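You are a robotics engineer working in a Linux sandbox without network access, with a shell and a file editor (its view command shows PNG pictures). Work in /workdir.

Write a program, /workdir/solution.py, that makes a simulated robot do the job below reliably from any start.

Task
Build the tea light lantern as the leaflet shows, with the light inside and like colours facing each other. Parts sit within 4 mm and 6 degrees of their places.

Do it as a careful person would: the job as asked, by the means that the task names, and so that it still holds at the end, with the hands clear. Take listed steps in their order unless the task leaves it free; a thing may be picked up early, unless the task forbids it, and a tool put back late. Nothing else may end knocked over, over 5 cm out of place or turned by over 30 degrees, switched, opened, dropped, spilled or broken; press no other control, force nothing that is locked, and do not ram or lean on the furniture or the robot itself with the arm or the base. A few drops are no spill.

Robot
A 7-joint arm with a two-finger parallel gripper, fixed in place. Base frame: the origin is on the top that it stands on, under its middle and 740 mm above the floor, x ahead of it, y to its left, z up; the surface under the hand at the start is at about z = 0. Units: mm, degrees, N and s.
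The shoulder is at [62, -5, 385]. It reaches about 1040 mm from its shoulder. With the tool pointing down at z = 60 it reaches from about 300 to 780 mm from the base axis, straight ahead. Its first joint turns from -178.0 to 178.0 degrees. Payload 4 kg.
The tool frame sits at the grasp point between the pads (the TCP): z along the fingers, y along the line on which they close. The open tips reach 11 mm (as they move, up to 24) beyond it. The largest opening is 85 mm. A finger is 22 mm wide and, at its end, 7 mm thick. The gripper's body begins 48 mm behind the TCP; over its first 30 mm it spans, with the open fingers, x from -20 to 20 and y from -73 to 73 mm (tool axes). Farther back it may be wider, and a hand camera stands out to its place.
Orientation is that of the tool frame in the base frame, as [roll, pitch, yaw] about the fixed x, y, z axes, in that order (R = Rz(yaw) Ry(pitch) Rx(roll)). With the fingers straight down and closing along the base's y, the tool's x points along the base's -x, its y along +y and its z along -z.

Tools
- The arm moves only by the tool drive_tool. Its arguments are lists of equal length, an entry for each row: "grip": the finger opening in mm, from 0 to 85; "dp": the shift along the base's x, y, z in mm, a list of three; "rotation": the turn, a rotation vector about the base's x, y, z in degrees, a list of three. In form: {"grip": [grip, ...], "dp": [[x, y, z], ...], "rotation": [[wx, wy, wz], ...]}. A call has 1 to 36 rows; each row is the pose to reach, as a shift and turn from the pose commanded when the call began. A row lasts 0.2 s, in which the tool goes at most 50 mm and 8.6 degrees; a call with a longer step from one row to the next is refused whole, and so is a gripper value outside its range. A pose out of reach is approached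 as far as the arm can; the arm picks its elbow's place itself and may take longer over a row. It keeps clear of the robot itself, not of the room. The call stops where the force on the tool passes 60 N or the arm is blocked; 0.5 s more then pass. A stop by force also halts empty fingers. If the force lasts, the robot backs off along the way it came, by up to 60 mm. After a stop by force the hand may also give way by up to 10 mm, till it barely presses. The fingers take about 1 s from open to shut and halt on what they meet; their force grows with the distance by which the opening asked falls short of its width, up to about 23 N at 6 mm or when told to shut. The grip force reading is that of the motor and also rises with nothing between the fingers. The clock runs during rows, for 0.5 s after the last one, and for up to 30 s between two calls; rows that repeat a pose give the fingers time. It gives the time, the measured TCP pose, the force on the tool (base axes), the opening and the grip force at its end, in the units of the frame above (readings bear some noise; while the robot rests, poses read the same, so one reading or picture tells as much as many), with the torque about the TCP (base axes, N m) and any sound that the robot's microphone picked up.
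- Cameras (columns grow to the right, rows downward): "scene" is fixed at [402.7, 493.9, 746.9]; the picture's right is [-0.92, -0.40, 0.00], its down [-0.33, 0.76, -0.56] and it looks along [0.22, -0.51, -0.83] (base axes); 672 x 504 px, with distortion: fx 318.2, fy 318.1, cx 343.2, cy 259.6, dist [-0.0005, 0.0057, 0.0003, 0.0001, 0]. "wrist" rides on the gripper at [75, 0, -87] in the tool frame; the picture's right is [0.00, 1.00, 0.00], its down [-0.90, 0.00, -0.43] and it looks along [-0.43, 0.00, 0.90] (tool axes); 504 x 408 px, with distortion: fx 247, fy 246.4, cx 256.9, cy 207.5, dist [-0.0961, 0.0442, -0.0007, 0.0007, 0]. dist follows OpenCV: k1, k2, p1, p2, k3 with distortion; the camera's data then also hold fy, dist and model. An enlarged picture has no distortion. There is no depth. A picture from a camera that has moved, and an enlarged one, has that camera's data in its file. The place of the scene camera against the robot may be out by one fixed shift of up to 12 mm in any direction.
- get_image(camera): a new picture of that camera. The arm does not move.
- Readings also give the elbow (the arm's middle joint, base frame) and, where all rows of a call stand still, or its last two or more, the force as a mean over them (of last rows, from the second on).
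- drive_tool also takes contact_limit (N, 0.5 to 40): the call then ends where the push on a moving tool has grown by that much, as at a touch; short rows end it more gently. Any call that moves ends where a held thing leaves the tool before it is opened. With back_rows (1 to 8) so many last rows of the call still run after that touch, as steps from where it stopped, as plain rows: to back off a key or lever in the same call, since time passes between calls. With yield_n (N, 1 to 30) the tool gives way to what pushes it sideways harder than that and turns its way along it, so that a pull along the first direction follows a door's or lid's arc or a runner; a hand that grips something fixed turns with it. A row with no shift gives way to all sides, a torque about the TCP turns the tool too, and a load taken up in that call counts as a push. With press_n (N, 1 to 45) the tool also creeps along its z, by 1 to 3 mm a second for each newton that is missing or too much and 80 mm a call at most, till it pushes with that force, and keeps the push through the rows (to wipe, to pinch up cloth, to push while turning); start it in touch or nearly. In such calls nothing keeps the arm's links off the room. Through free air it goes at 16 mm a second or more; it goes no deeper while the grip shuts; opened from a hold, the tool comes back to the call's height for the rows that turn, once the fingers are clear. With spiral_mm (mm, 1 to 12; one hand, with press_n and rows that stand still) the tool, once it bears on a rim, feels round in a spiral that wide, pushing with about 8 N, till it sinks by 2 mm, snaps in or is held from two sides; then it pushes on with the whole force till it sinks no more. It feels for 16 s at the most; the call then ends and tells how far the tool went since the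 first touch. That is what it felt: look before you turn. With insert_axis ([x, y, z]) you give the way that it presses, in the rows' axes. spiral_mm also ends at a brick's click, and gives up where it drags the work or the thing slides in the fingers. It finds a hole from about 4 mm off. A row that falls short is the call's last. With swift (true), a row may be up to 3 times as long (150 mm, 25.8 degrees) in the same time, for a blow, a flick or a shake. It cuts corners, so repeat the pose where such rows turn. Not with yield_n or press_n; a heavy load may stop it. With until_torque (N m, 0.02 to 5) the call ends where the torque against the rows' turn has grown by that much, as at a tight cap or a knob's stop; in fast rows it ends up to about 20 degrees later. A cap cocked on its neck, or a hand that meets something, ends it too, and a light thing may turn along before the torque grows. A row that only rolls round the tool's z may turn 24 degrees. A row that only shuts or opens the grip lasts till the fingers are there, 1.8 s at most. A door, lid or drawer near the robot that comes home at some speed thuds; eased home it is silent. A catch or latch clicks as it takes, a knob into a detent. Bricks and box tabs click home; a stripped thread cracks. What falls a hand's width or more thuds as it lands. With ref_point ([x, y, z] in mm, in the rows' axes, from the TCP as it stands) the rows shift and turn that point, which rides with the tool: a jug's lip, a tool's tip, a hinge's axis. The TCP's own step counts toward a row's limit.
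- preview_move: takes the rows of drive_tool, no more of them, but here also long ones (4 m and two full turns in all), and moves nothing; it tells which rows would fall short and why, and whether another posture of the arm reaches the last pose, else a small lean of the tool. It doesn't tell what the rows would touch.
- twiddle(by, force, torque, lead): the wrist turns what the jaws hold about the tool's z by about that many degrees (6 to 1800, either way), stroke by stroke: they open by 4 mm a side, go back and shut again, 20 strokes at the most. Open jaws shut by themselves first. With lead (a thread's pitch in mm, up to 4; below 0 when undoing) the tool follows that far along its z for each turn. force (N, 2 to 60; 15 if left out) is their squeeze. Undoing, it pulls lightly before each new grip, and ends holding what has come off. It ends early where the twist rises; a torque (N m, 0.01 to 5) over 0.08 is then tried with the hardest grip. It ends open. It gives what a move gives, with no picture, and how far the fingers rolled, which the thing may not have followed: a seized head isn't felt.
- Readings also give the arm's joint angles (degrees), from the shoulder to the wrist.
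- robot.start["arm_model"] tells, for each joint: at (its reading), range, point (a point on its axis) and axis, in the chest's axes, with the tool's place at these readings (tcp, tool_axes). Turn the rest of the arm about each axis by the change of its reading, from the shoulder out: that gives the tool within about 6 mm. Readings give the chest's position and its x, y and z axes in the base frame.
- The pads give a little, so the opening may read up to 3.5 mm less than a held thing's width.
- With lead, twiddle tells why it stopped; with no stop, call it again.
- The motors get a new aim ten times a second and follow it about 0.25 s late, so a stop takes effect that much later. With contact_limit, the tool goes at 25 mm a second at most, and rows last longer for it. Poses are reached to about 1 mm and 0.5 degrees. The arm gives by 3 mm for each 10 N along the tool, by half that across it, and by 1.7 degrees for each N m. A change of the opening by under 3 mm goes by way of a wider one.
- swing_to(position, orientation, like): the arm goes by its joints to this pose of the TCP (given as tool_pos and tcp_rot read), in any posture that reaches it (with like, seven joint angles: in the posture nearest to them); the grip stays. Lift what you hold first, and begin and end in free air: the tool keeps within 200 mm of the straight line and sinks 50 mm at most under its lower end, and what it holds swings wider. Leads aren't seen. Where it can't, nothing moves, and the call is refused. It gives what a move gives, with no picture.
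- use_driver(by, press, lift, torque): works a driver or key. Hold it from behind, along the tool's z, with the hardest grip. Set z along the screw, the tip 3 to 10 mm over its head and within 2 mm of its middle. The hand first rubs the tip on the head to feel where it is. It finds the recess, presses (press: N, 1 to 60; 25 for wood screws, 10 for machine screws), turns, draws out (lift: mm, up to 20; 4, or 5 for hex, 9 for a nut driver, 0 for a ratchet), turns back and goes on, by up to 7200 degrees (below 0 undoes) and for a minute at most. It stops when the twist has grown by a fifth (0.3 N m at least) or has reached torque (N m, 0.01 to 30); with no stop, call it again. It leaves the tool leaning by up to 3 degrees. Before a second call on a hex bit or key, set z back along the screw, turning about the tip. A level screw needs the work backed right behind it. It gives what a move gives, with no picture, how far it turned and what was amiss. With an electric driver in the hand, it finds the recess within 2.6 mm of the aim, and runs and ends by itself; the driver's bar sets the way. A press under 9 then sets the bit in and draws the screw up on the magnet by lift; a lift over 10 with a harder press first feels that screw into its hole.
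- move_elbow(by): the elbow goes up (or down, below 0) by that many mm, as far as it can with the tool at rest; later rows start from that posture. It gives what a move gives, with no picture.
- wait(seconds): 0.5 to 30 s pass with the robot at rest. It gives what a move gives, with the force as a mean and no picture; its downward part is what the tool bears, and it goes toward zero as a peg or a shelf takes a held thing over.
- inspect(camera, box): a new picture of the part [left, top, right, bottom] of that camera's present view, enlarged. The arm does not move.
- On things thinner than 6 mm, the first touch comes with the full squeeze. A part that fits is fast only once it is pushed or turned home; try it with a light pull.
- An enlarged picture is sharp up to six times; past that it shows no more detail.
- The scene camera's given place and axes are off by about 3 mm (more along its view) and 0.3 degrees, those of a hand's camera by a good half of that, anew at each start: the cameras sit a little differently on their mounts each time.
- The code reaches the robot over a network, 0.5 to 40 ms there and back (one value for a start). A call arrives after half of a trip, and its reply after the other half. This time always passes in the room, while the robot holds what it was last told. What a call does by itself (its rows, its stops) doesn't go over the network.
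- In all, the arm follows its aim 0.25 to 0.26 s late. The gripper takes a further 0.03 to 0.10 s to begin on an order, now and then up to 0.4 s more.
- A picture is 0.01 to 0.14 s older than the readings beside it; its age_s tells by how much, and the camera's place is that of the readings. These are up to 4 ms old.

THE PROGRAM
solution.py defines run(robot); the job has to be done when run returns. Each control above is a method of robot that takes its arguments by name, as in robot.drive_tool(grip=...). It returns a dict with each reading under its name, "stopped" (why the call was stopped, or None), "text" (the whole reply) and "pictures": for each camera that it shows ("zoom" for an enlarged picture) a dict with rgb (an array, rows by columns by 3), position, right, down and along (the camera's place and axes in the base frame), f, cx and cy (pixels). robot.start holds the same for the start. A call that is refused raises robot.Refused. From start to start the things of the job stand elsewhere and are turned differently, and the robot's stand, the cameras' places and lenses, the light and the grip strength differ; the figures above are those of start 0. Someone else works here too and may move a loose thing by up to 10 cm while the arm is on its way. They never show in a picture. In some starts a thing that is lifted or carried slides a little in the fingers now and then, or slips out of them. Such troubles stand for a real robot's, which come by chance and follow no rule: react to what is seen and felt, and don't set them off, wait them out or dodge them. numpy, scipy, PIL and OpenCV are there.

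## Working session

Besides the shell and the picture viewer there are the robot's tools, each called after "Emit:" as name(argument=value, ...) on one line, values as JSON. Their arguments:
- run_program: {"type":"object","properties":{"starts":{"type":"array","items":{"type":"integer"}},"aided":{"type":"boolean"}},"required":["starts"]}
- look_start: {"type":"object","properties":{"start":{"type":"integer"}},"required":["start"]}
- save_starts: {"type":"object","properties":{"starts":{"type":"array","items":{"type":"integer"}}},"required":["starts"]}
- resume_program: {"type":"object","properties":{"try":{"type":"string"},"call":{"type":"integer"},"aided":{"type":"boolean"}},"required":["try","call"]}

Start 0 reads:
time: 0.0
tool_pos: [535.5, -93.1, 319.7]
tcp_rot: [180.0, 0.0, 180.0]
contact_force: [0.0, 0.9, -0.1]
wrist_torque: [-0.01, 0.03, -0.01]
finger_gap: 85.4
grip_force: 0.1
joint angles: [19.6, 34.1, 50.8, 87.2, -27.2, 71.7, -144.9]
elbow: [287.1, 74.2, 730.1]
chest position: [0.0, -0.1, 384.9]
chest axes: [[1.0, 0.0, 0.0], [0.0, 1.0, 0.0], [0.0, 0.0, 1.0]]
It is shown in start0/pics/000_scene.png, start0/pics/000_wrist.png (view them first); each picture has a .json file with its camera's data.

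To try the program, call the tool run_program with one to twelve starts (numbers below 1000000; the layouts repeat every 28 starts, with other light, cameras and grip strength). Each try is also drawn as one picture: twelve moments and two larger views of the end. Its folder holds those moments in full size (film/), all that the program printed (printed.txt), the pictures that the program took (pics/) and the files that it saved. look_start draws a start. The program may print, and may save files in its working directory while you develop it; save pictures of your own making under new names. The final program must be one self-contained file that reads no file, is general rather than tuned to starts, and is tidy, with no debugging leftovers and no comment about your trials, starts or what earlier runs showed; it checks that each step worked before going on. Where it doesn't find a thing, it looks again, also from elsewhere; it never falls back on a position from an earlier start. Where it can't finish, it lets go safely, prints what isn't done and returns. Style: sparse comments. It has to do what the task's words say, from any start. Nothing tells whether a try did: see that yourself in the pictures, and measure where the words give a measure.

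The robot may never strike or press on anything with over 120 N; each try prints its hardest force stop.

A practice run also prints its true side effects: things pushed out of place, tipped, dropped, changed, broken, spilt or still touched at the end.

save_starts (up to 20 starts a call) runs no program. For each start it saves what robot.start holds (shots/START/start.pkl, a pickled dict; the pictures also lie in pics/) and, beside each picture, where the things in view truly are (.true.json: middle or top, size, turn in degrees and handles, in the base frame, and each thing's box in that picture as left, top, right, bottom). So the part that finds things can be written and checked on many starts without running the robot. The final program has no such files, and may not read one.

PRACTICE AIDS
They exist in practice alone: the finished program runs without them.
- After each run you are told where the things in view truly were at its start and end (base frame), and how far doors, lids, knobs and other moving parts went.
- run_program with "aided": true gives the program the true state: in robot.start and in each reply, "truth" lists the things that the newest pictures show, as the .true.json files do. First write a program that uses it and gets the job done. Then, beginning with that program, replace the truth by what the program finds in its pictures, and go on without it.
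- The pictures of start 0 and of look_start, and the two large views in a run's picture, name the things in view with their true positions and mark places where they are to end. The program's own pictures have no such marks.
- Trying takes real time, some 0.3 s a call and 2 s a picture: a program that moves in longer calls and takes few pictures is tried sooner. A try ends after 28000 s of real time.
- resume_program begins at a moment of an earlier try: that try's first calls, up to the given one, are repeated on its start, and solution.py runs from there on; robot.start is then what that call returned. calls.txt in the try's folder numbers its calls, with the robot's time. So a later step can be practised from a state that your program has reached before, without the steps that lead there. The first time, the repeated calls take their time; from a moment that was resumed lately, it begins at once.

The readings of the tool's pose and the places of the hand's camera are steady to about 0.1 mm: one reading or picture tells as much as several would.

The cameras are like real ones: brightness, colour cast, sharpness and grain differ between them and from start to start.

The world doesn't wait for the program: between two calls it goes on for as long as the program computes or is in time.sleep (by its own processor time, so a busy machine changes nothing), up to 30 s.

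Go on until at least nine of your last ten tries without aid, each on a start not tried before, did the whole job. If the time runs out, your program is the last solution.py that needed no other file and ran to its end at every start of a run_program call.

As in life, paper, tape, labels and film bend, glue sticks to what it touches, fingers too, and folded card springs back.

```bash
cd /workdir; ls -laR . | head -50; cat start0/pics/*.json; nproc; python3 -V
```

```text
.:
total 16
drwxr-xr-x  4 agent agent 4096 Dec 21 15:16 .
drwxr-xr-x 22 root  root  4096 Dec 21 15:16 ..
drwxr-xr-x  2 agent agent 4096 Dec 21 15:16 pics
drwxr-xr-x  3 agent agent 4096 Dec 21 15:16 start0

./pics:
total 8
drwxr-xr-x 2 agent agent 4096 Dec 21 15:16 .
drwxr-xr-x 4 agent agent 4096 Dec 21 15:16 ..

./start0:
total 12
drwxr-xr-x 3 agent agent 4096 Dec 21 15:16 .
drwxr-xr-x 4 agent agent 4096 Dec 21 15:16 ..
drwxr-xr-x 2 agent agent 4096 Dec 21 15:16 pics

./start0/pics:
total 764
drwxr-xr-x 2 agent agent   4096 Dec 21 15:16 .
drwxr-xr-x 3 agent agent   4096 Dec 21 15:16 ..
-rw-r--r-- 1 agent agent    273 Jan  1  1970 000_scene.json
-rw-r--r-- 1 agent agent 504530 Jan  1  1970 000_scene.png
-rw-r--r-- 1 agent agent    271 Jan  1  1970 000_wrist.json
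-rw-r--r-- 1 agent agent 254200 Jan  1  1970 000_wrist.png
{"position": [402.7, 493.9, 746.9], "right": [-0.9168, -0.3994, 0.0], "down": [-0.3316, 0.761, -0.5576], "along": [0.2227, -0.5112, -0.8301], "f": 318.2, "cx": 343.2, "cy": 259.6, "fy": 318.1, "dist": [-0.0005, 0.0057, 0.0003, 0.0001, 0], "model": "radial", "age_s": 0.092}{"position": [460.4, -93.1, 407.5], "right": [-0.0013, 1.0, 0.0011], "down": [0.9027, 0.0006, 0.4301], "along": [0.4301, 0.0015, -0.9027], "f": 247.0, "cx": 256.9, "cy": 207.5, "fy": 246.4, "dist": [-0.0961, 0.0442, -0.0007, 0.0007, 0], "model": "radial", "age_s": 0.045}2
Python 3.13.15
```

View /workdir/start0/pics/000_scene.png

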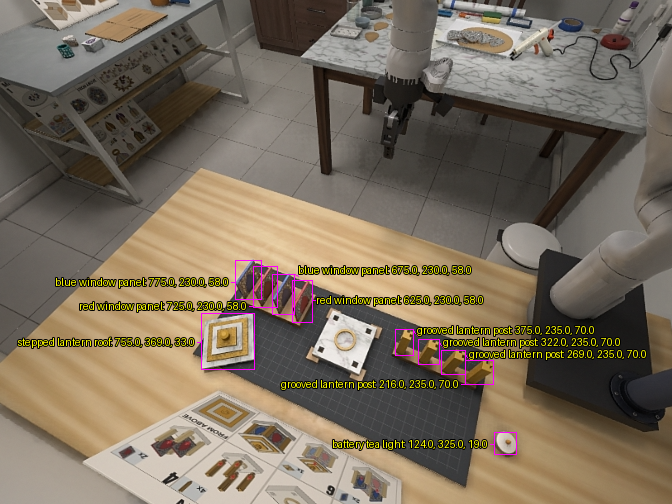

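View /workdir/start0/pics/000_wrist.png

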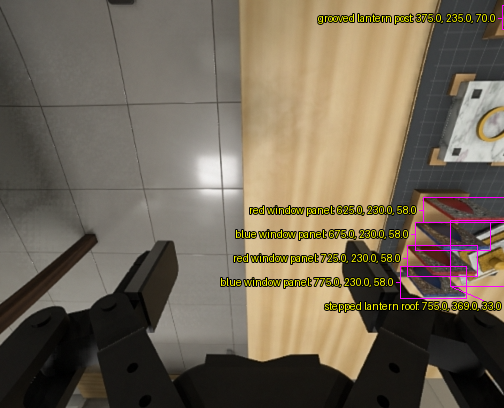

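Emit:
save_starts(starts=[0,1,2,3,4,5,6,7,8,9,10,11,12,13])

```text
shots/0: start.pkl, pics/000_scene.true.json, pics/000_wrist.true.json
shots/1: start.pkl, pics/000_scene.true.json, pics/000_wrist.true.json
shots/2: start.pkl, pics/000_scene.true.json, pics/000_wrist.true.json
shots/3: start.pkl, pics/000_scene.true.json, pics/000_wrist.true.json
shots/4: start.pkl, pics/000_scene.true.json, pics/000_wrist.true.json
shots/5: start.pkl, pics/000_scene.true.json, pics/000_wrist.true.json
shots/6: start.pkl, pics/000_scene.true.json, pics/000_wrist.true.json
start 7: the simulator could not run this start; take another
shots/8: start.pkl, pics/000_scene.true.json, pics/000_wrist.true.json
shots/9: start.pkl, pics/000_scene.true.json, pics/000_wrist.true.json
shots/10: start.pkl, pics/000_scene.true.json, pics/000_wrist.true.json
shots/11: start.pkl, pics/000_scene.true.json, pics/000_wrist.true.json
shots/12: start.pkl, pics/000_scene.true.json, pics/000_wrist.true.json
shots/13: start.pkl, pics/000_scene.true.json, pics/000_wrist.true.json
```

Emit:
look_start(start=1)

```text
time: 0.0
tool_pos: [520.1, 76.2, 329.5]
tcp_rot: [-180.0, 0.0, -180.0]
contact_force: [0.4, 0.1, 0.2]
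wrist_torque: [0.0, 0.03, 0.02]
finger_gap: 85.0
grip_force: 0.0
joint angles: [-26.1, 38.6, -61.6, 87.3, 34.6, 74.9, 140.6]
elbow: [291.4, -119.6, 714.0]
chest position: [-0.0, 0.2, 384.9]
chest axes: [[1.0, 0.0, 0.0], [0.0, 1.0, 0.0], [0.0, 0.0, 1.0]]
pictures: runs/002_start1/pics/000_scene.png, runs/002_start1/pics/000_wrist.png
```

```bash
cd /workdir; ls shots/0/pics; cat shots/0/pics/000_scene.true.json; echo; python3 -c "
import pickle
d=pickle.load(open('shots/0/start.pkl','rb'))
for k,v in d.items():
    if k=='pictures':
        for c,p in v.items(): print(c,{a:(b if a!='rgb' else b.shape) for a,b in p.items()})
    else: print(k,v)
"
```

```text
000_scene.json
000_scene.png
000_scene.true.json
000_wrist.json
000_wrist.png
000_wrist.true.json
{"time_s": 0.0, "things": [{"name": "battery tea light", "centre": [124.0, 325.0, 19.0], "size": [38.0, 38.0, 38.0], "yaw": -51.0, "tilt": 0, "foot_top_z": [0.0, 38.0], "box": [494, 432, 516, 454]}, {"name": "grooved lantern post", "centre": [375.0, 235.0, 70.0], "size": [18.0, 18.0, 117.0], "yaw": -180.0, "tilt": 0, "foot_top_z": [11.0, 128.0], "box": [395, 329, 413, 355]}, {"name": "grooved lantern post", "centre": [322.0, 235.0, 70.0], "size": [18.0, 18.0, 117.0], "yaw": -180.0, "tilt": 0, "foot_top_z": [11.0, 128.0], "box": [418, 339, 439, 364]}, {"name": "grooved lantern post", "centre": [269.0, 235.0, 70.0], "size": [18.0, 18.0, 117.0], "yaw": -180.0, "tilt": 0, "foot_top_z": [11.0, 128.0], "box": [441, 350, 465, 374]}, {"name": "grooved lantern post", "centre": [216.0, 235.0, 70.0], "size": [18.0, 18.0, 117.0], "yaw": -180.0, "tilt": 0, "foot_top_z": [11.0, 128.0], "box": [465, 360, 493, 384]}, {"name": "red window panel", "centre": [625.0, 230.0, 58.0], "size": [74.0, 5.0, 99.0], "yaw": 90.0, "tilt": 0, "foot_top_z":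 [8.0, 107.0], "box": [292, 280, 312, 322]}, {"name": "blue window panel", "centre": [675.0, 230.0, 58.0], "size": [74.0, 5.0, 99.0], "yaw": 90.0, "tilt": 0, "foot_top_z": [8.0, 107.0], "box": [272, 274, 294, 314]}, {"name": "red window panel", "centre": [725.0, 230.0, 58.0], "size": [74.0, 5.0, 99.0], "yaw": 90.0, "tilt": 0, "foot_top_z": [8.0, 107.0], "box": [253, 266, 277, 307]}, {"name": "blue window panel", "centre": [775.0, 230.0, 58.0], "size": [74.0, 5.0, 99.0], "yaw": 90.0, "tilt": 0, "foot_top_z": [8.0, 107.0], "box": [235, 260, 261, 299]}, {"name": "stepped lantern roof", "centre": [755.0, 369.0, 33.0], "size": [116.0, 116.0, 50.0], "yaw": -56.0, "tilt": 0, "foot_top_z": [8.0, 58.0], "box": [201, 313, 254, 369]}]}
stopped None
text time: 0.0
tool_pos: [535.5, -93.1, 319.7]
tcp_rot: [180.0, 0.0, 180.0]
contact_force: [0.0, 0.9, -0.1]
wrist_torque: [-0.01, 0.03, -0.01]
finger_gap: 85.4
grip_force: 0.1
joint angles: [19.6, 34.1, 50.8, 87.2, -27.2, 71.7, -144.9]
elbow: [287.1, 74.2, 730.1]
chest position: [0.0, -0.1, 384.9]
chest axes: [[1.0, 0.0, 0.0], [0.0, 1.0, 0.0], [0.0, 0.0, 1.0]]
time 0.0
tool_pos [535.5, -93.1, 319.7]
tcp_rot [180.0, 0.0, 180.0]
contact_force [0.0, 0.9, -0.1]
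wrist_torque [-0.01, 0.03, -0.01]
finger_gap 85.4
grip_force 0.1
joint angles [19.6, 34.1, 50.8, 87.2, -27.2, 71.7, -144.9]
elbow [287.1, 74.2, 730.1]
chest position [0.0, -0.1, 384.9]
chest axes [[1.0, 0.0, 0.0], [0.0, 1.0, 0.0], [0.0, 0.0, 1.0]]
scene {'position': array([402.7, 493.9, 746.9]), 'right': array([-0.9168, -0.3994,  0.    ]), 'down': array([-0.3316,  0.761 , -0.5576]), 'along': array([ 0.2227, -0.5112, -0.8301]), 'f': 318.2, 'cx': 343.2, 'cy': 259.6, 'fy': 318.1, 'dist': array([-0.0005,  0.0057,  0.0003,  0.0001,  0.    ]), 'model': 'radial', 'age_s': 0.092, 'rgb': (504, 672, 3)}
wrist {'position': array([460.4, -93.1, 407.5]), 'right': array([-0.0013,  1.    ,  0.0011]), 'down': array([9.027e-01, 6.000e-04, 4.301e-01]), 'along': array([ 0.4301,  0.0015, -0.9027]), 'f': 247.0, 'cx': 256.9, 'cy': 207.5, 'fy': 246.4, 'dist': array([-0.0961,  0.0442, -0.0007,  0.0007,  0.    ]), 'model': 'radial', 'age_s': 0.045, 'rgb': (408, 504, 3)}
arm_model {'at': [19.56, 34.08, 50.83, 87.23, -27.22, 71.73, -144.91], 'range': [[-175.0, 175.0], [-126.0, 126.0], [-175.0, 175.0], [2.0, 145.0], [-175.0, 175.0], [-117.0, 117.0], [-175.0, 175.0]], 'point': [[60.0, 0.0, -128.3], [61.8, -5.1, 0.0], [175.0, 28.4, 174.3], [288.6, 73.0, 345.8], [453.1, -35.5, 277.7], [535.5, -93.2, 244.4], [535.6, -93.0, 77.0]], 'axis': [[0.0, 0.0, 1.0], [-0.3349, 0.9423, 0.0], [-0.528, -0.1876, -0.8283], [0.3935, 0.8102, -0.4344], [-0.7772, 0.5456, 0.3135], [0.5745, 0.8185, -0.0001], [0.0001, 0.0, 1.0]], 'slides': [False, False, False, False, False, False, False], 'tcp': [535.6, -93.0, -65.1], 'tool_axes': [[-1.0, -0.0005, 0.0001], [-0.0005, 1.0, 0.0], [-0.0001, 0.0, -1.0]]}
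```

View /workdir/runs/002_start1/pics/000_scene.png

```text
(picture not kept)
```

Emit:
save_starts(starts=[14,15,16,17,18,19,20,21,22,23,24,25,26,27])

```text
shots/14: start.pkl, pics/000_scene.true.json, pics/000_wrist.true.json
shots/15: start.pkl, pics/000_scene.true.json, pics/000_wrist.true.json
shots/16: start.pkl, pics/000_scene.true.json, pics/000_wrist.true.json
shots/17: start.pkl, pics/000_scene.true.json, pics/000_wrist.true.json
shots/18: start.pkl, pics/000_scene.true.json, pics/000_wrist.true.json
shots/19: start.pkl, pics/000_scene.true.json, pics/000_wrist.true.json
shots/20: start.pkl, pics/000_scene.true.json, pics/000_wrist.true.json
shots/21: start.pkl, pics/000_scene.true.json, pics/000_wrist.true.json
shots/22: start.pkl, pics/000_scene.true.json, pics/000_wrist.true.json
shots/23: start.pkl, pics/000_scene.true.json, pics/000_wrist.true.json
shots/24: start.pkl, pics/000_scene.true.json, pics/000_wrist.true.json
shots/25: start.pkl, pics/000_scene.true.json, pics/000_wrist.true.json
shots/26: start.pkl, pics/000_scene.true.json, pics/000_wrist.true.json
shots/27: start.pkl, pics/000_scene.true.json, pics/000_wrist.true.json
```

```bash
cd /workdir; python3 -c "
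import json,glob,pickle
for s in range(28):
    try: t=json.load(open(f'shots/{s}/pics/000_scene.true.json'))
    except: continue
    d=pickle.load(open(f'shots/{s}/start.pkl','rb'))
    p=d['pictures']['scene'];w=d['pictures']['wrist']
    print('==',s,d['tool_pos'],'cam',p['position'],p['f'],p['rgb'].shape,'wrist',w['f'],w['rgb'].shape,d['chest position'])
    for x in t['things']:
        n=x['name']
        print('   ',n[:22].ljust(22),x['centre'],x['size'],x['yaw'],x['tilt'],x['foot_top_z'], {k:v for k,v in x.items() if k not in ('name','centre','size','yaw','tilt','foot_top_z','box')})
" > all.txt; head -130 all.txt; grep == all.txt
```

```text
== 0 [535.5, -93.1, 319.7] cam [402.7 493.9 746.9] 318.2 (504, 672, 3) wrist 247.0 (408, 504, 3) [0.0, -0.1, 384.9]
    battery tea light      [124.0, 325.0, 19.0] [38.0, 38.0, 38.0] -51.0 0 [0.0, 38.0] {}
    grooved lantern post   [375.0, 235.0, 70.0] [18.0, 18.0, 117.0] -180.0 0 [11.0, 128.0] {}
    grooved lantern post   [322.0, 235.0, 70.0] [18.0, 18.0, 117.0] -180.0 0 [11.0, 128.0] {}
    grooved lantern post   [269.0, 235.0, 70.0] [18.0, 18.0, 117.0] -180.0 0 [11.0, 128.0] {}
    grooved lantern post   [216.0, 235.0, 70.0] [18.0, 18.0, 117.0] -180.0 0 [11.0, 128.0] {}
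    red window panel       [625.0, 230.0, 58.0] [74.0, 5.0, 99.0] 90.0 0 [8.0, 107.0] {}
    blue window panel      [675.0, 230.0, 58.0] [74.0, 5.0, 99.0] 90.0 0 [8.0, 107.0] {}
    red window panel       [725.0, 230.0, 58.0] [74.0, 5.0, 99.0] 90.0 0 [8.0, 107.0] {}
    blue window panel      [775.0, 230.0, 58.0] [74.0, 5.0, 99.0] 90.0 0 [8.0, 107.0] {}
    stepped lantern roof   [755.0, 369.0, 33.0] [116.0, 116.0, 50.0] -56.0 0 [8.0, 58.0] {}
== 1 [520.1, 76.2, 329.5] cam [400.8 494.6 746.2] 335.9 (504, 672, 3) wrist 247.0 (408, 504, 3) [-0.0, 0.2, 384.9]
    battery tea light      [764.0, 170.0, 27.0] [38.0, 38.0, 38.0] -100.0 0 [8.0, 46.0] {}
    grooved lantern post   [675.0, 215.0, 70.0] [18.0, 18.0, 117.0] 0.0 0 [11.0, 128.0] {}
    grooved lantern post   [728.0, 215.0, 70.0] [18.0, 18.0, 117.0] 0.0 0 [11.0, 128.0] {}
    grooved lantern post   [781.0, 215.0, 70.0] [18.0, 18.0, 117.0] 0.0 0 [11.0, 128.0] {}
    grooved lantern post   [834.0, 215.0, 70.0] [18.0, 18.0, 117.0] 0.0 0 [11.0, 128.0] {}
    red window panel       [425.0, 220.0, 58.0] [74.0, 5.0, 99.0] -90.0 0 [8.0, 107.0] {}
    blue window panel      [375.0, 220.0, 58.0] [74.0, 5.0, 99.0] -90.0 0 [8.0, 107.0] {}
    red window panel       [325.0, 220.0, 58.0] [74.0, 5.0, 99.0] -90.0 0 [8.0, 107.0] {}
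    blue window panel      [275.0, 220.0, 58.0] [74.0, 5.0, 99.0] -90.0 0 [8.0, 107.0] {}
    stepped lantern roof   [365.0, 85.0, 33.0] [116.0, 116.0, 50.0] -180.0 0 [8.0, 58.0] {}
    lantern leaflet        [625.0, -112.0, 133.0] [420.0, 193.0, 265.0] 178.0 0 [0.0, 265.0] {}
    marble lantern plinth  [550.0, 185.0, 23.0] [116.0, 116.0, 30.0] -180.0 0 [8.0, 38.0] {}
    black project board    [550.0, 160.0, 15.0] [640.0, 280.0, 30.0] -180.0 0 [0.0, 30.0] {}
== 2 [542.1, -38.8, 350.9] cam [ 57.8 648.3 747.9] 269.9 (504, 672, 3) wrist 247.0 (408, 504, 3) [-0.1, -0.0, 384.7]
    battery tea light      [551.0, 286.0, 27.0] [38.0, 38.0, 38.0] 102.0 0 [8.0, 46.0] {}
    grooved lantern post   [625.0, 215.0, 70.0] [18.0, 18.0, 117.0] 0.0 0 [11.0, 128.0] {}
    grooved lantern post   [678.0, 215.0, 70.0] [18.0, 18.0, 117.0] 0.0 0 [11.0, 128.0] {}
    grooved lantern post   [731.0, 215.0, 70.0] [18.0, 18.0, 117.0] 0.0 0 [11.0, 128.0] {}
    grooved lantern post   [784.0, 215.0, 70.0] [18.0, 18.0, 117.0] 0.0 0 [11.0, 128.0] {}
    red window panel       [375.0, 220.0, 58.0] [74.0, 5.0, 99.0] -90.0 0 [8.0, 107.0] {}
    blue window panel      [325.0, 220.0, 58.0] [74.0, 5.0, 99.0] -90.0 0 [8.0, 107.0] {}
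    red window panel       [275.0, 220.0, 58.0] [74.0, 5.0, 99.0] -90.0 0 [8.0, 107.0] {}
    blue window panel      [225.0, 220.0, 58.0] [74.0, 5.0, 99.0] -90.0 0 [8.0, 107.0] {}
    stepped lantern roof   [252.0, 68.0, 33.0] [116.0, 116.0, 50.0] -168.0 0 [8.0, 58.0] {}
    lantern leaflet        [500.0, -110.0, 133.0] [420.0, 193.0, 265.0] 180.0 0 [0.0, 265.0] {}
    marble lantern plinth  [500.0, 185.0, 23.0] [116.0, 116.0, 30.0] -180.0 0 [8.0, 38.0] {}
    black project board    [500.0, 160.0, 15.0] [640.0, 280.0, 30.0] -180.0 0 [0.0, 30.0] {}
== 3 [223.6, 509.9, 265.0] cam [398.7 644.5 586.2] 357.9 (504, 672, 3) wrist 247.0 (408, 504, 3) [0.2, 0.0, 384.6]
    battery tea light      [737.0, 265.0, 27.0] [38.0, 38.0, 38.0] -170.0 0 [8.0, 46.0] {}
    grooved lantern post   [625.0, 215.0, 70.0] [18.0, 18.0, 117.0] 0.0 0 [11.0, 128.0] {}
    grooved lantern post   [678.0, 215.0, 70.0] [18.0, 18.0, 117.0] 0.0 0 [11.0, 128.0] {}
    grooved lantern post   [731.0, 215.0, 70.0] [18.0, 18.0, 117.0] 0.0 0 [11.0, 128.0] {}
    grooved lantern post   [784.0, 215.0, 70.0] [18.0, 18.0, 117.0] 0.0 0 [11.0, 128.0] {}
    red window panel       [375.0, 220.0, 58.0] [74.0, 5.0, 99.0] -90.0 0 [8.0, 107.0] {}
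    blue window panel      [325.0, 220.0, 58.0] [74.0, 5.0, 99.0] -90.0 0 [8.0, 107.0] {}
    red window panel       [275.0, 220.0, 58.0] [74.0, 5.0, 99.0] -90.0 0 [8.0, 107.0] {}
    blue window panel      [225.0, 220.0, 58.0] [74.0, 5.0, 99.0] -90.0 0 [8.0, 107.0] {}
    stepped lantern roof   [321.0, 98.0, 33.0] [116.0, 116.0, 50.0] -171.0 0 [8.0, 58.0] {}
== 4 [510.8, -71.7, 350.1] cam [227.1 494.5 589. ] 312.5 (504, 672, 3) wrist 247.0 (408, 504, 3) [-0.1, -0.2, 385.0]
    battery tea light      [767.0, 83.0, 27.0] [38.0, 38.0, 38.0] 171.0 0 [8.0, 46.0] {}
    grooved lantern post   [675.0, 215.0, 70.0] [18.0, 18.0, 117.0] 0.0 0 [11.0, 128.0] {}
    grooved lantern post   [728.0, 215.0, 70.0] [18.0, 18.0, 117.0] 0.0 0 [11.0, 128.0] {}
    grooved lantern post   [781.0, 215.0, 70.0] [18.0, 18.0, 117.0] 0.0 0 [11.0, 128.0] {}
    grooved lantern post   [834.0, 215.0, 70.0] [18.0, 18.0, 117.0] 0.0 0 [11.0, 128.0] {}
    red window panel       [425.0, 220.0, 58.0] [74.0, 5.0, 99.0] -90.0 0 [8.0, 107.0] {}
    blue window panel      [375.0, 220.0, 58.0] [74.0, 5.0, 99.0] -90.0 0 [8.0, 107.0] {}
    red window panel       [325.0, 220.0, 58.0] [74.0, 5.0, 99.0] -90.0 0 [8.0, 107.0] {}
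    blue window panel      [275.0, 220.0, 58.0] [74.0, 5.0, 99.0] -90.0 0 [8.0, 107.0] {}
    stepped lantern roof   [365.0, 85.0, 33.0] [116.0, 116.0, 50.0] -180.0 0 [8.0, 58.0] {}
    lantern leaflet        [535.0, -108.0, 133.0] [420.0, 193.0, 265.0] -180.0 0 [0.0, 265.0] {}
    marble lantern plinth  [550.0, 185.0, 23.0] [116.0, 116.0, 30.0] -180.0 0 [8.0, 38.0] {}
    black project board    [550.0, 160.0, 15.0] [640.0, 280.0, 30.0] -180.0 0 [0.0, 30.0] {}
== 5 [374.5, -239.0, 268.3] cam [ 399.4 -498.7  744.9] 330.4 (504, 672, 3) wrist 247.0 (408, 504, 3) [0.1, 0.1, 384.7]
    battery tea light      [172.0, -704.0, 27.0] [38.0, 38.0, 38.0] -4.0 0 [8.0, 46.0] {}
    grooved lantern post   [265.0, -625.0, 70.0] [18.0, 18.0, 117.0] -90.0 0 [11.0, 128.0] {}
    grooved lantern post   [265.0, -678.0, 70.0] [18.0, 18.0, 117.0] -90.0 0 [11.0, 128.0] {}
    grooved lantern post   [265.0, -731.0, 70.0] [18.0, 18.0, 117.0] -90.0 0 [11.0, 128.0] {}
    grooved lantern post   [265.0, -784.0, 70.0] [18.0, 18.0, 117.0] -90.0 0 [11.0, 128.0] {}
    red window panel       [270.0, -375.0, 58.0] [74.0, 5.0, 99.0] 180.0 0 [8.0, 107.0] {}
    blue window panel      [270.0, -325.0, 58.0] [74.0, 5.0, 99.0] 180.0 0 [8.0, 107.0] {}
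    red window panel       [270.0, -275.0, 58.0] [74.0, 5.0, 99.0] 180.0 0 [8.0, 107.0] {}
    blue window panel      [270.0, -225.0, 58.0] [74.0, 5.0, 99.0] 180.0 0 [8.0, 107.0] {}
    stepped lantern roof   [142.0, -264.0, 33.0] [116.0, 116.0, 50.0] -94.0 0 [8.0, 58.0] {}
    black project board    [210.0, -500.0, 15.0] [640.0, 280.0, 30.0] 90.0 0 [0.0, 30.0] {}
    marble lantern plinth  [235.0, -500.0, 23.0] [116.0, 116.0, 30.0] 90.0 0 [8.0, 38.0] {}
== 6 [334.3, 428.4, 254.2] cam [403.8 496.7 586. ] 329.3 (504, 672, 3) wrist 247.0 (408, 504, 3) [-0.0, -0.1, 384.8]
    battery tea light      [700.0, 276.0, 27.0] [38.0, 38.0, 38.0] 78.0 0 [8.0, 46.0] {}
    grooved lantern post   [675.0, 215.0, 70.0] [18.0, 18.0, 117.0] 0.0 0 [11.0, 128.0] {}
    grooved lantern post   [728.0, 215.0, 70.0] [18.0, 18.0, 117.0] 0.0 0 [11.0, 128.0] {}
    grooved lantern post   [781.0, 215.0, 70.0] [18.0, 18.0, 117.0] 0.0 0 [11.0, 128.0] {}
    grooved lantern post   [834.0, 215.0, 70.0] [18.0, 18.0, 117.0] 0.0 0 [11.0, 128.0] {}
    red window panel       [425.0, 220.0, 58.0] [74.0, 5.0, 99.0] -90.0 0 [8.0, 107.0] {}
    blue window panel      [375.0, 220.0, 58.0] [74.0, 5.0, 99.0] -90.0 0 [8.0, 107.0] {}
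    red window panel       [325.0, 220.0, 58.0] [74.0, 5.0, 99.0] -90.0 0 [8.0, 107.0] {}
    blue window panel      [275.0, 220.0, 58.0] [74.0, 5.0, 99.0] -90.0 0 [8.0, 107.0] {}
    stepped lantern roof   [406.0, 74.0, 33.0] [116.0, 116.0, 50.0] -95.0 0 [8.0, 58.0] {}
    marble lantern plinth  [550.0, 185.0, 23.0] [116.0, 116.0, 30.0] -180.0 0 [8.0, 38.0] {}
    black project board    [550.0, 160.0, 15.0] [640.0, 280.0, 30.0] -180.0 0 [0.0, 30.0] {}
== 8 [381.6, -386.8, 320.6] cam [  53.9 -497.2  745.9] 284.0 (504, 672, 3) wrist 247.0 (408, 504, 3) [0.0, 0.1, 384.9]
    battery tea light      [31.0, -418.0, 27.0] [38.0, 38.0, 38.0] -25.0 0 [8.0, 46.0] {}
    grooved lantern post   [215.0, -575.0, 70.0] [18.0, 18.0, 117.0] -90.0 0 [11.0, 128.0] {}
    grooved lantern post   [215.0, -628.0, 70.0] [18.0, 18.0, 117.0] -90.0 0 [11.0, 128.0] {}
    grooved lantern post   [215.0, -681.0, 70.0] [18.0, 18.0, 117.0] -90.0 0 [11.0, 128.0] {}
    grooved lantern post   [215.0, -734.0, 70.0] [18.0, 18.0, 117.0] -90.0 0 [11.0, 128.0] {}
    red window panel       [220.0, -325.0, 58.0] [74.0, 5.0, 99.0] -180.0 0 [8.0, 107.0] {}
    blue window panel      [220.0, -275.0, 58.0] [74.0, 5.0, 99.0] -180.0 0 [8.0, 107.0] {}
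    red window panel       [220.0, -225.0, 58.0] [74.0, 5.0, 99.0] -180.0 0 [8.0, 107.0] {}
    blue window panel      [220.0, -175.0, 58.0] [74.0, 5.0, 99.0] -180.0 0 [8.0, 107.0] {}
    stepped lantern roof   [87.0, -230.0, 33.0] [116.0, 116.0, 50.0] -33.0 0 [8.0, 58.0] {}
    marble lantern plinth  [185.0, -450.0, 23.0] [116.0, 116.0, 30.0] 90.0 0 [8.0, 38.0] {}
    black project board    [160.0, -450.0, 15.0] [640.0, 280.0, 30.0] 90.0 0 [0.0, 30.0] {}
== 9 [542.0, 39.4, 253.4] cam [226.6 642.7 589.9] 305.4 (504, 672, 3) wrist 247.0 (408, 504, 3) [-0.0, -0.2, 384.8]
    battery tea light      [573.0, 360.0, 25.0] [38.0, 38.0, 38.0] -68.0 24 [-3.0, 52.0] {}
    grooved lantern post   [675.0, 265.0, 70.0] [18.0, 18.0, 117.0] 0.0 0 [11.0, 128.0] {}
    grooved lantern post   [728.0, 265.0, 70.0] [18.0, 18.0, 117.0] 0.0 0 [11.0, 128.0] {}
    grooved lantern post   [781.0, 265.0, 70.0] [18.0, 18.0, 117.0] 0.0 0 [11.0, 128.0] {}
    grooved lantern post   [834.0, 265.0, 70.0] [18.0, 18.0, 117.0] 0.0 0 [11.0, 128.0] {}
    red window panel       [425.0, 270.0, 58.0] [74.0, 5.0, 99.0] -90.0 0 [8.0, 107.0] {}
    blue window panel      [375.0, 270.0, 58.0] [74.0, 5.0, 99.0] -90.0 0 [8.0, 107.0] {}
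    red window panel       [325.0, 270.0, 58.0] [74.0, 5.0, 99.0] -90.0 0 [8.0, 107.0] {}
    blue window panel      [275.0, 270.0, 58.0] [74.0, 5.0, 99.0] -90.0 0 [8.0, 107.0] {}
    stepped lantern roof   [319.0, 150.0, 33.0] [116.0, 116.0, 50.0] 9.0 0 [8.0, 58.0] {}
    lantern leaflet        [629.0, -61.0, 133.0] [420.0, 193.0, 265.0] 179.0 0 [0.0, 265.0] {}
    marble lantern plinth  [550.0, 235.0, 23.0] [116.0, 116.0, 30.0] -180.0 0 [8.0, 38.0] {}
    black project board    [550.0, 210.0, 15.0] [640.0, 280.0, 30.0] -180.0 0 [0.0, 30.0] {}
== 10 [253.8, 412.7, 284.1] cam [397.3 494.6 586.6] 272.4 (504, 672, 3) wrist 247.0 (408, 504, 3) [-0.1, -0.2, 384.9]
    battery tea light      [463.0, 86.0, 27.0] [38.0, 38.0, 38.0] 88.0 0 [8.0, 46.0] {}
    grooved lantern post   [675.0, 215.0, 70.0] [18.0, 18.0, 117.0] 0.0 0 [11.0, 128.0] {}
    grooved lantern post   [728.0, 215.0, 70.0] [18.0, 18.0, 117.0] 0.0 0 [11.0, 128.0] {}
    grooved lantern post   [781.0, 215.0, 70.0] [18.0, 18.0, 117.0] 0.0 0 [11.0, 128.0] {}
    grooved lantern post   [834.0, 215.0, 70.0] [18.0, 18.0, 117.0] 0.0 0 [11.0, 128.0] {}
    red window panel       [425.0, 220.0, 58.0] [74.0, 5.0, 99.0] -90.0 0 [8.0, 107.0] {}
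    blue window panel      [375.0, 220.0, 58.0] [74.0, 5.0, 99.0] -90.0 0 [8.0, 107.0] {}
    red window panel       [325.0, 220.0, 58.0] [74.0, 5.0, 99.0] -90.0 0 [8.0, 107.0] {}
    blue window panel      [275.0, 220.0, 58.0] [74.0, 5.0, 99.0] -90.0 0 [8.0, 107.0] {}
    stepped lantern roof   [365.0, 85.0, 33.0] [116.0, 116.0, 50.0] -180.0 0 [8.0, 58.0] {}
== 11 [412.0, 354.3, 282.2] cam [398.4 639.4 591.5] 264.4 (504, 672, 3) wrist 247.0 (408, 504, 3) [0.0, -0.1, 384.9]
    battery tea light      [515.0, 88.0, 27.0] [38.0, 38.0, 38.0] 109.0 0 [8.0, 46.0] {}
== 0 [535.5, -93.1, 319.7] cam [402.7 493.9 746.9] 318.2 (504, 672, 3) wrist 247.0 (408, 504, 3) [0.0, -0.1, 384.9]
== 1 [520.1, 76.2, 329.5] cam [400.8 494.6 746.2] 335.9 (504, 672, 3) wrist 247.0 (408, 504, 3) [-0.0, 0.2, 384.9]
== 2 [542.1, -38.8, 350.9] cam [ 57.8 648.3 747.9] 269.9 (504, 672, 3) wrist 247.0 (408, 504, 3) [-0.1, -0.0, 384.7]
== 3 [223.6, 509.9, 265.0] cam [398.7 644.5 586.2] 357.9 (504, 672, 3) wrist 247.0 (408, 504, 3) [0.2, 0.0, 384.6]
== 4 [510.8, -71.7, 350.1] cam [227.1 494.5 589. ] 312.5 (504, 672, 3) wrist 247.0 (408, 504, 3) [-0.1, -0.2, 385.0]
== 5 [374.5, -239.0, 268.3] cam [ 399.4 -498.7  744.9] 330.4 (504, 672, 3) wrist 247.0 (408, 504, 3) [0.1, 0.1, 384.7]
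== 6 [334.3, 428.4, 254.2] cam [403.8 496.7 586. ] 329.3 (504, 672, 3) wrist 247.0 (408, 504, 3) [-0.0, -0.1, 384.8]
== 8 [381.6, -386.8, 320.6] cam [  53.9 -497.2  745.9] 284.0 (504, 672, 3) wrist 247.0 (408, 504, 3) [0.0, 0.1, 384.9]
== 9 [542.0, 39.4, 253.4] cam [226.6 642.7 589.9] 305.4 (504, 672, 3) wrist 247.0 (408, 504, 3) [-0.0, -0.2, 384.8]
== 10 [253.8, 412.7, 284.1] cam [397.3 494.6 586.6] 272.4 (504, 672, 3) wrist 247.0 (408, 504, 3) [-0.1, -0.2, 384.9]
== 11 [412.0, 354.3, 282.2] cam [398.4 639.4 591.5] 264.4 (504, 672, 3) wrist 247.0 (408, 504, 3) [0.0, -0.1, 384.9]
== 12 [523.9, -153.4, 301.1] cam [229.1 644.9 590.8] 278.2 (504, 672, 3) wrist 247.0 (408, 504, 3) [0.2, -0.0, 384.8]
== 13 [541.5, -46.6, 307.8] cam [ 52.5 643.7 747. ] 257.7 (504, 672, 3) wrist 247.0 (408, 504, 3) [0.1, 0.0, 384.7]
== 14 [401.7, 341.6, 340.0] cam [ 400.1 -490.   750.2] 347.6 (504, 672, 3) wrist 247.0 (408, 504, 3) [0.0, 0.1, 384.8]
== 15 [542.2, -35.0, 271.0] cam [ 54.8 643.9 747.7] 360.0 (504, 672, 3) wrist 247.0 (408, 504, 3) [-0.0, 0.1, 384.9]
== 16 [459.9, 13.9, 356.8] cam [227.7 494.8 749.3] 263.4 (504, 672, 3) wrist 247.0 (408, 504, 3) [-0.1, -0.0, 384.9]
== 17 [449.8, 292.5, 361.0] cam [225.6 640.5 592.2] 263.3 (504, 672, 3) wrist 247.0 (408, 504, 3) [-0.2, -0.1, 384.8]
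== 18 [238.2, 393.1, 328.9] cam [402.9 642.1 748.3] 317.2 (504, 672, 3) wrist 247.0 (408, 504, 3) [0.0, -0.0, 384.7]
== 19 [561.1, -66.7, 314.1] cam [ 52.9 639.9 751.1] 307.0 (504, 672, 3) wrist 247.0 (408, 504, 3) [-0.1, 0.1, 384.9]
== 20 [543.7, 10.6, 334.2] cam [ 54.7 643.6 747.8] 301.6 (504, 672, 3) wrist 247.0 (408, 504, 3) [0.1, -0.0, 384.8]
== 21 [539.3, -68.4, 307.6] cam [224.  491.9 589. ] 326.2 (504, 672, 3) wrist 247.0 (408, 504, 3) [0.2, 0.1, 384.9]
== 22 [352.6, 330.6, 292.3] cam [221.5 641.3 588.8] 300.9 (504, 672, 3) wrist 247.0 (408, 504, 3) [-0.2, -0.2, 384.7]
== 23 [197.9, 453.2, 342.6] cam [398.7 497.2 745.3] 348.4 (504, 672, 3) wrist 247.0 (408, 504, 3) [0.0, 0.0, 384.8]
== 24 [511.6, -83.3, 297.6] cam [402.  496.2 745.7] 250.8 (504, 672, 3) wrist 247.0 (408, 504, 3) [-0.1, -0.0, 384.7]
== 25 [259.8, 461.9, 259.0] cam [399.3 644.8 586. ] 315.8 (504, 672, 3) wrist 247.0 (408, 504, 3) [-0.0, 0.0, 384.6]
== 26 [474.0, 235.4, 304.1] cam [ 400.4 -639.4  751.2] 336.3 (504, 672, 3) wrist 247.0 (408, 504, 3) [0.0, 0.1, 384.7]
== 27 [394.5, 324.7, 320.3] cam [400.7 642.5 587.5] 326.8 (504, 672, 3) wrist 247.0 (408, 504, 3) [0.0, -0.1, 385.0]
```

```bash
cd /workdir; mkdir -p v; python3 -c "
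import pickle,cv2,numpy as np,os
ims=[]
for s in range(28):
    if not os.path.exists(f'shots/{s}/start.pkl'): continue
    d=pickle.load(open(f'shots/{s}/start.pkl','rb'))
    im=cv2.resize(d['pictures']['scene']['rgb'][:,:,::-1],(672,504)).copy()
    cv2.putText(im,str(s),(10,30),0,1,(0,0,255),2)
    ims.append(im)
for k in range(3):
    g=ims[k*9:k*9+9]
    cv2.imwrite(f'v/m{k}.jpg',np.vstack([np.hstack(g[i*3:i*3+3]) for i in range(3)]),[1,92])
"
```

```text
(no output)
```

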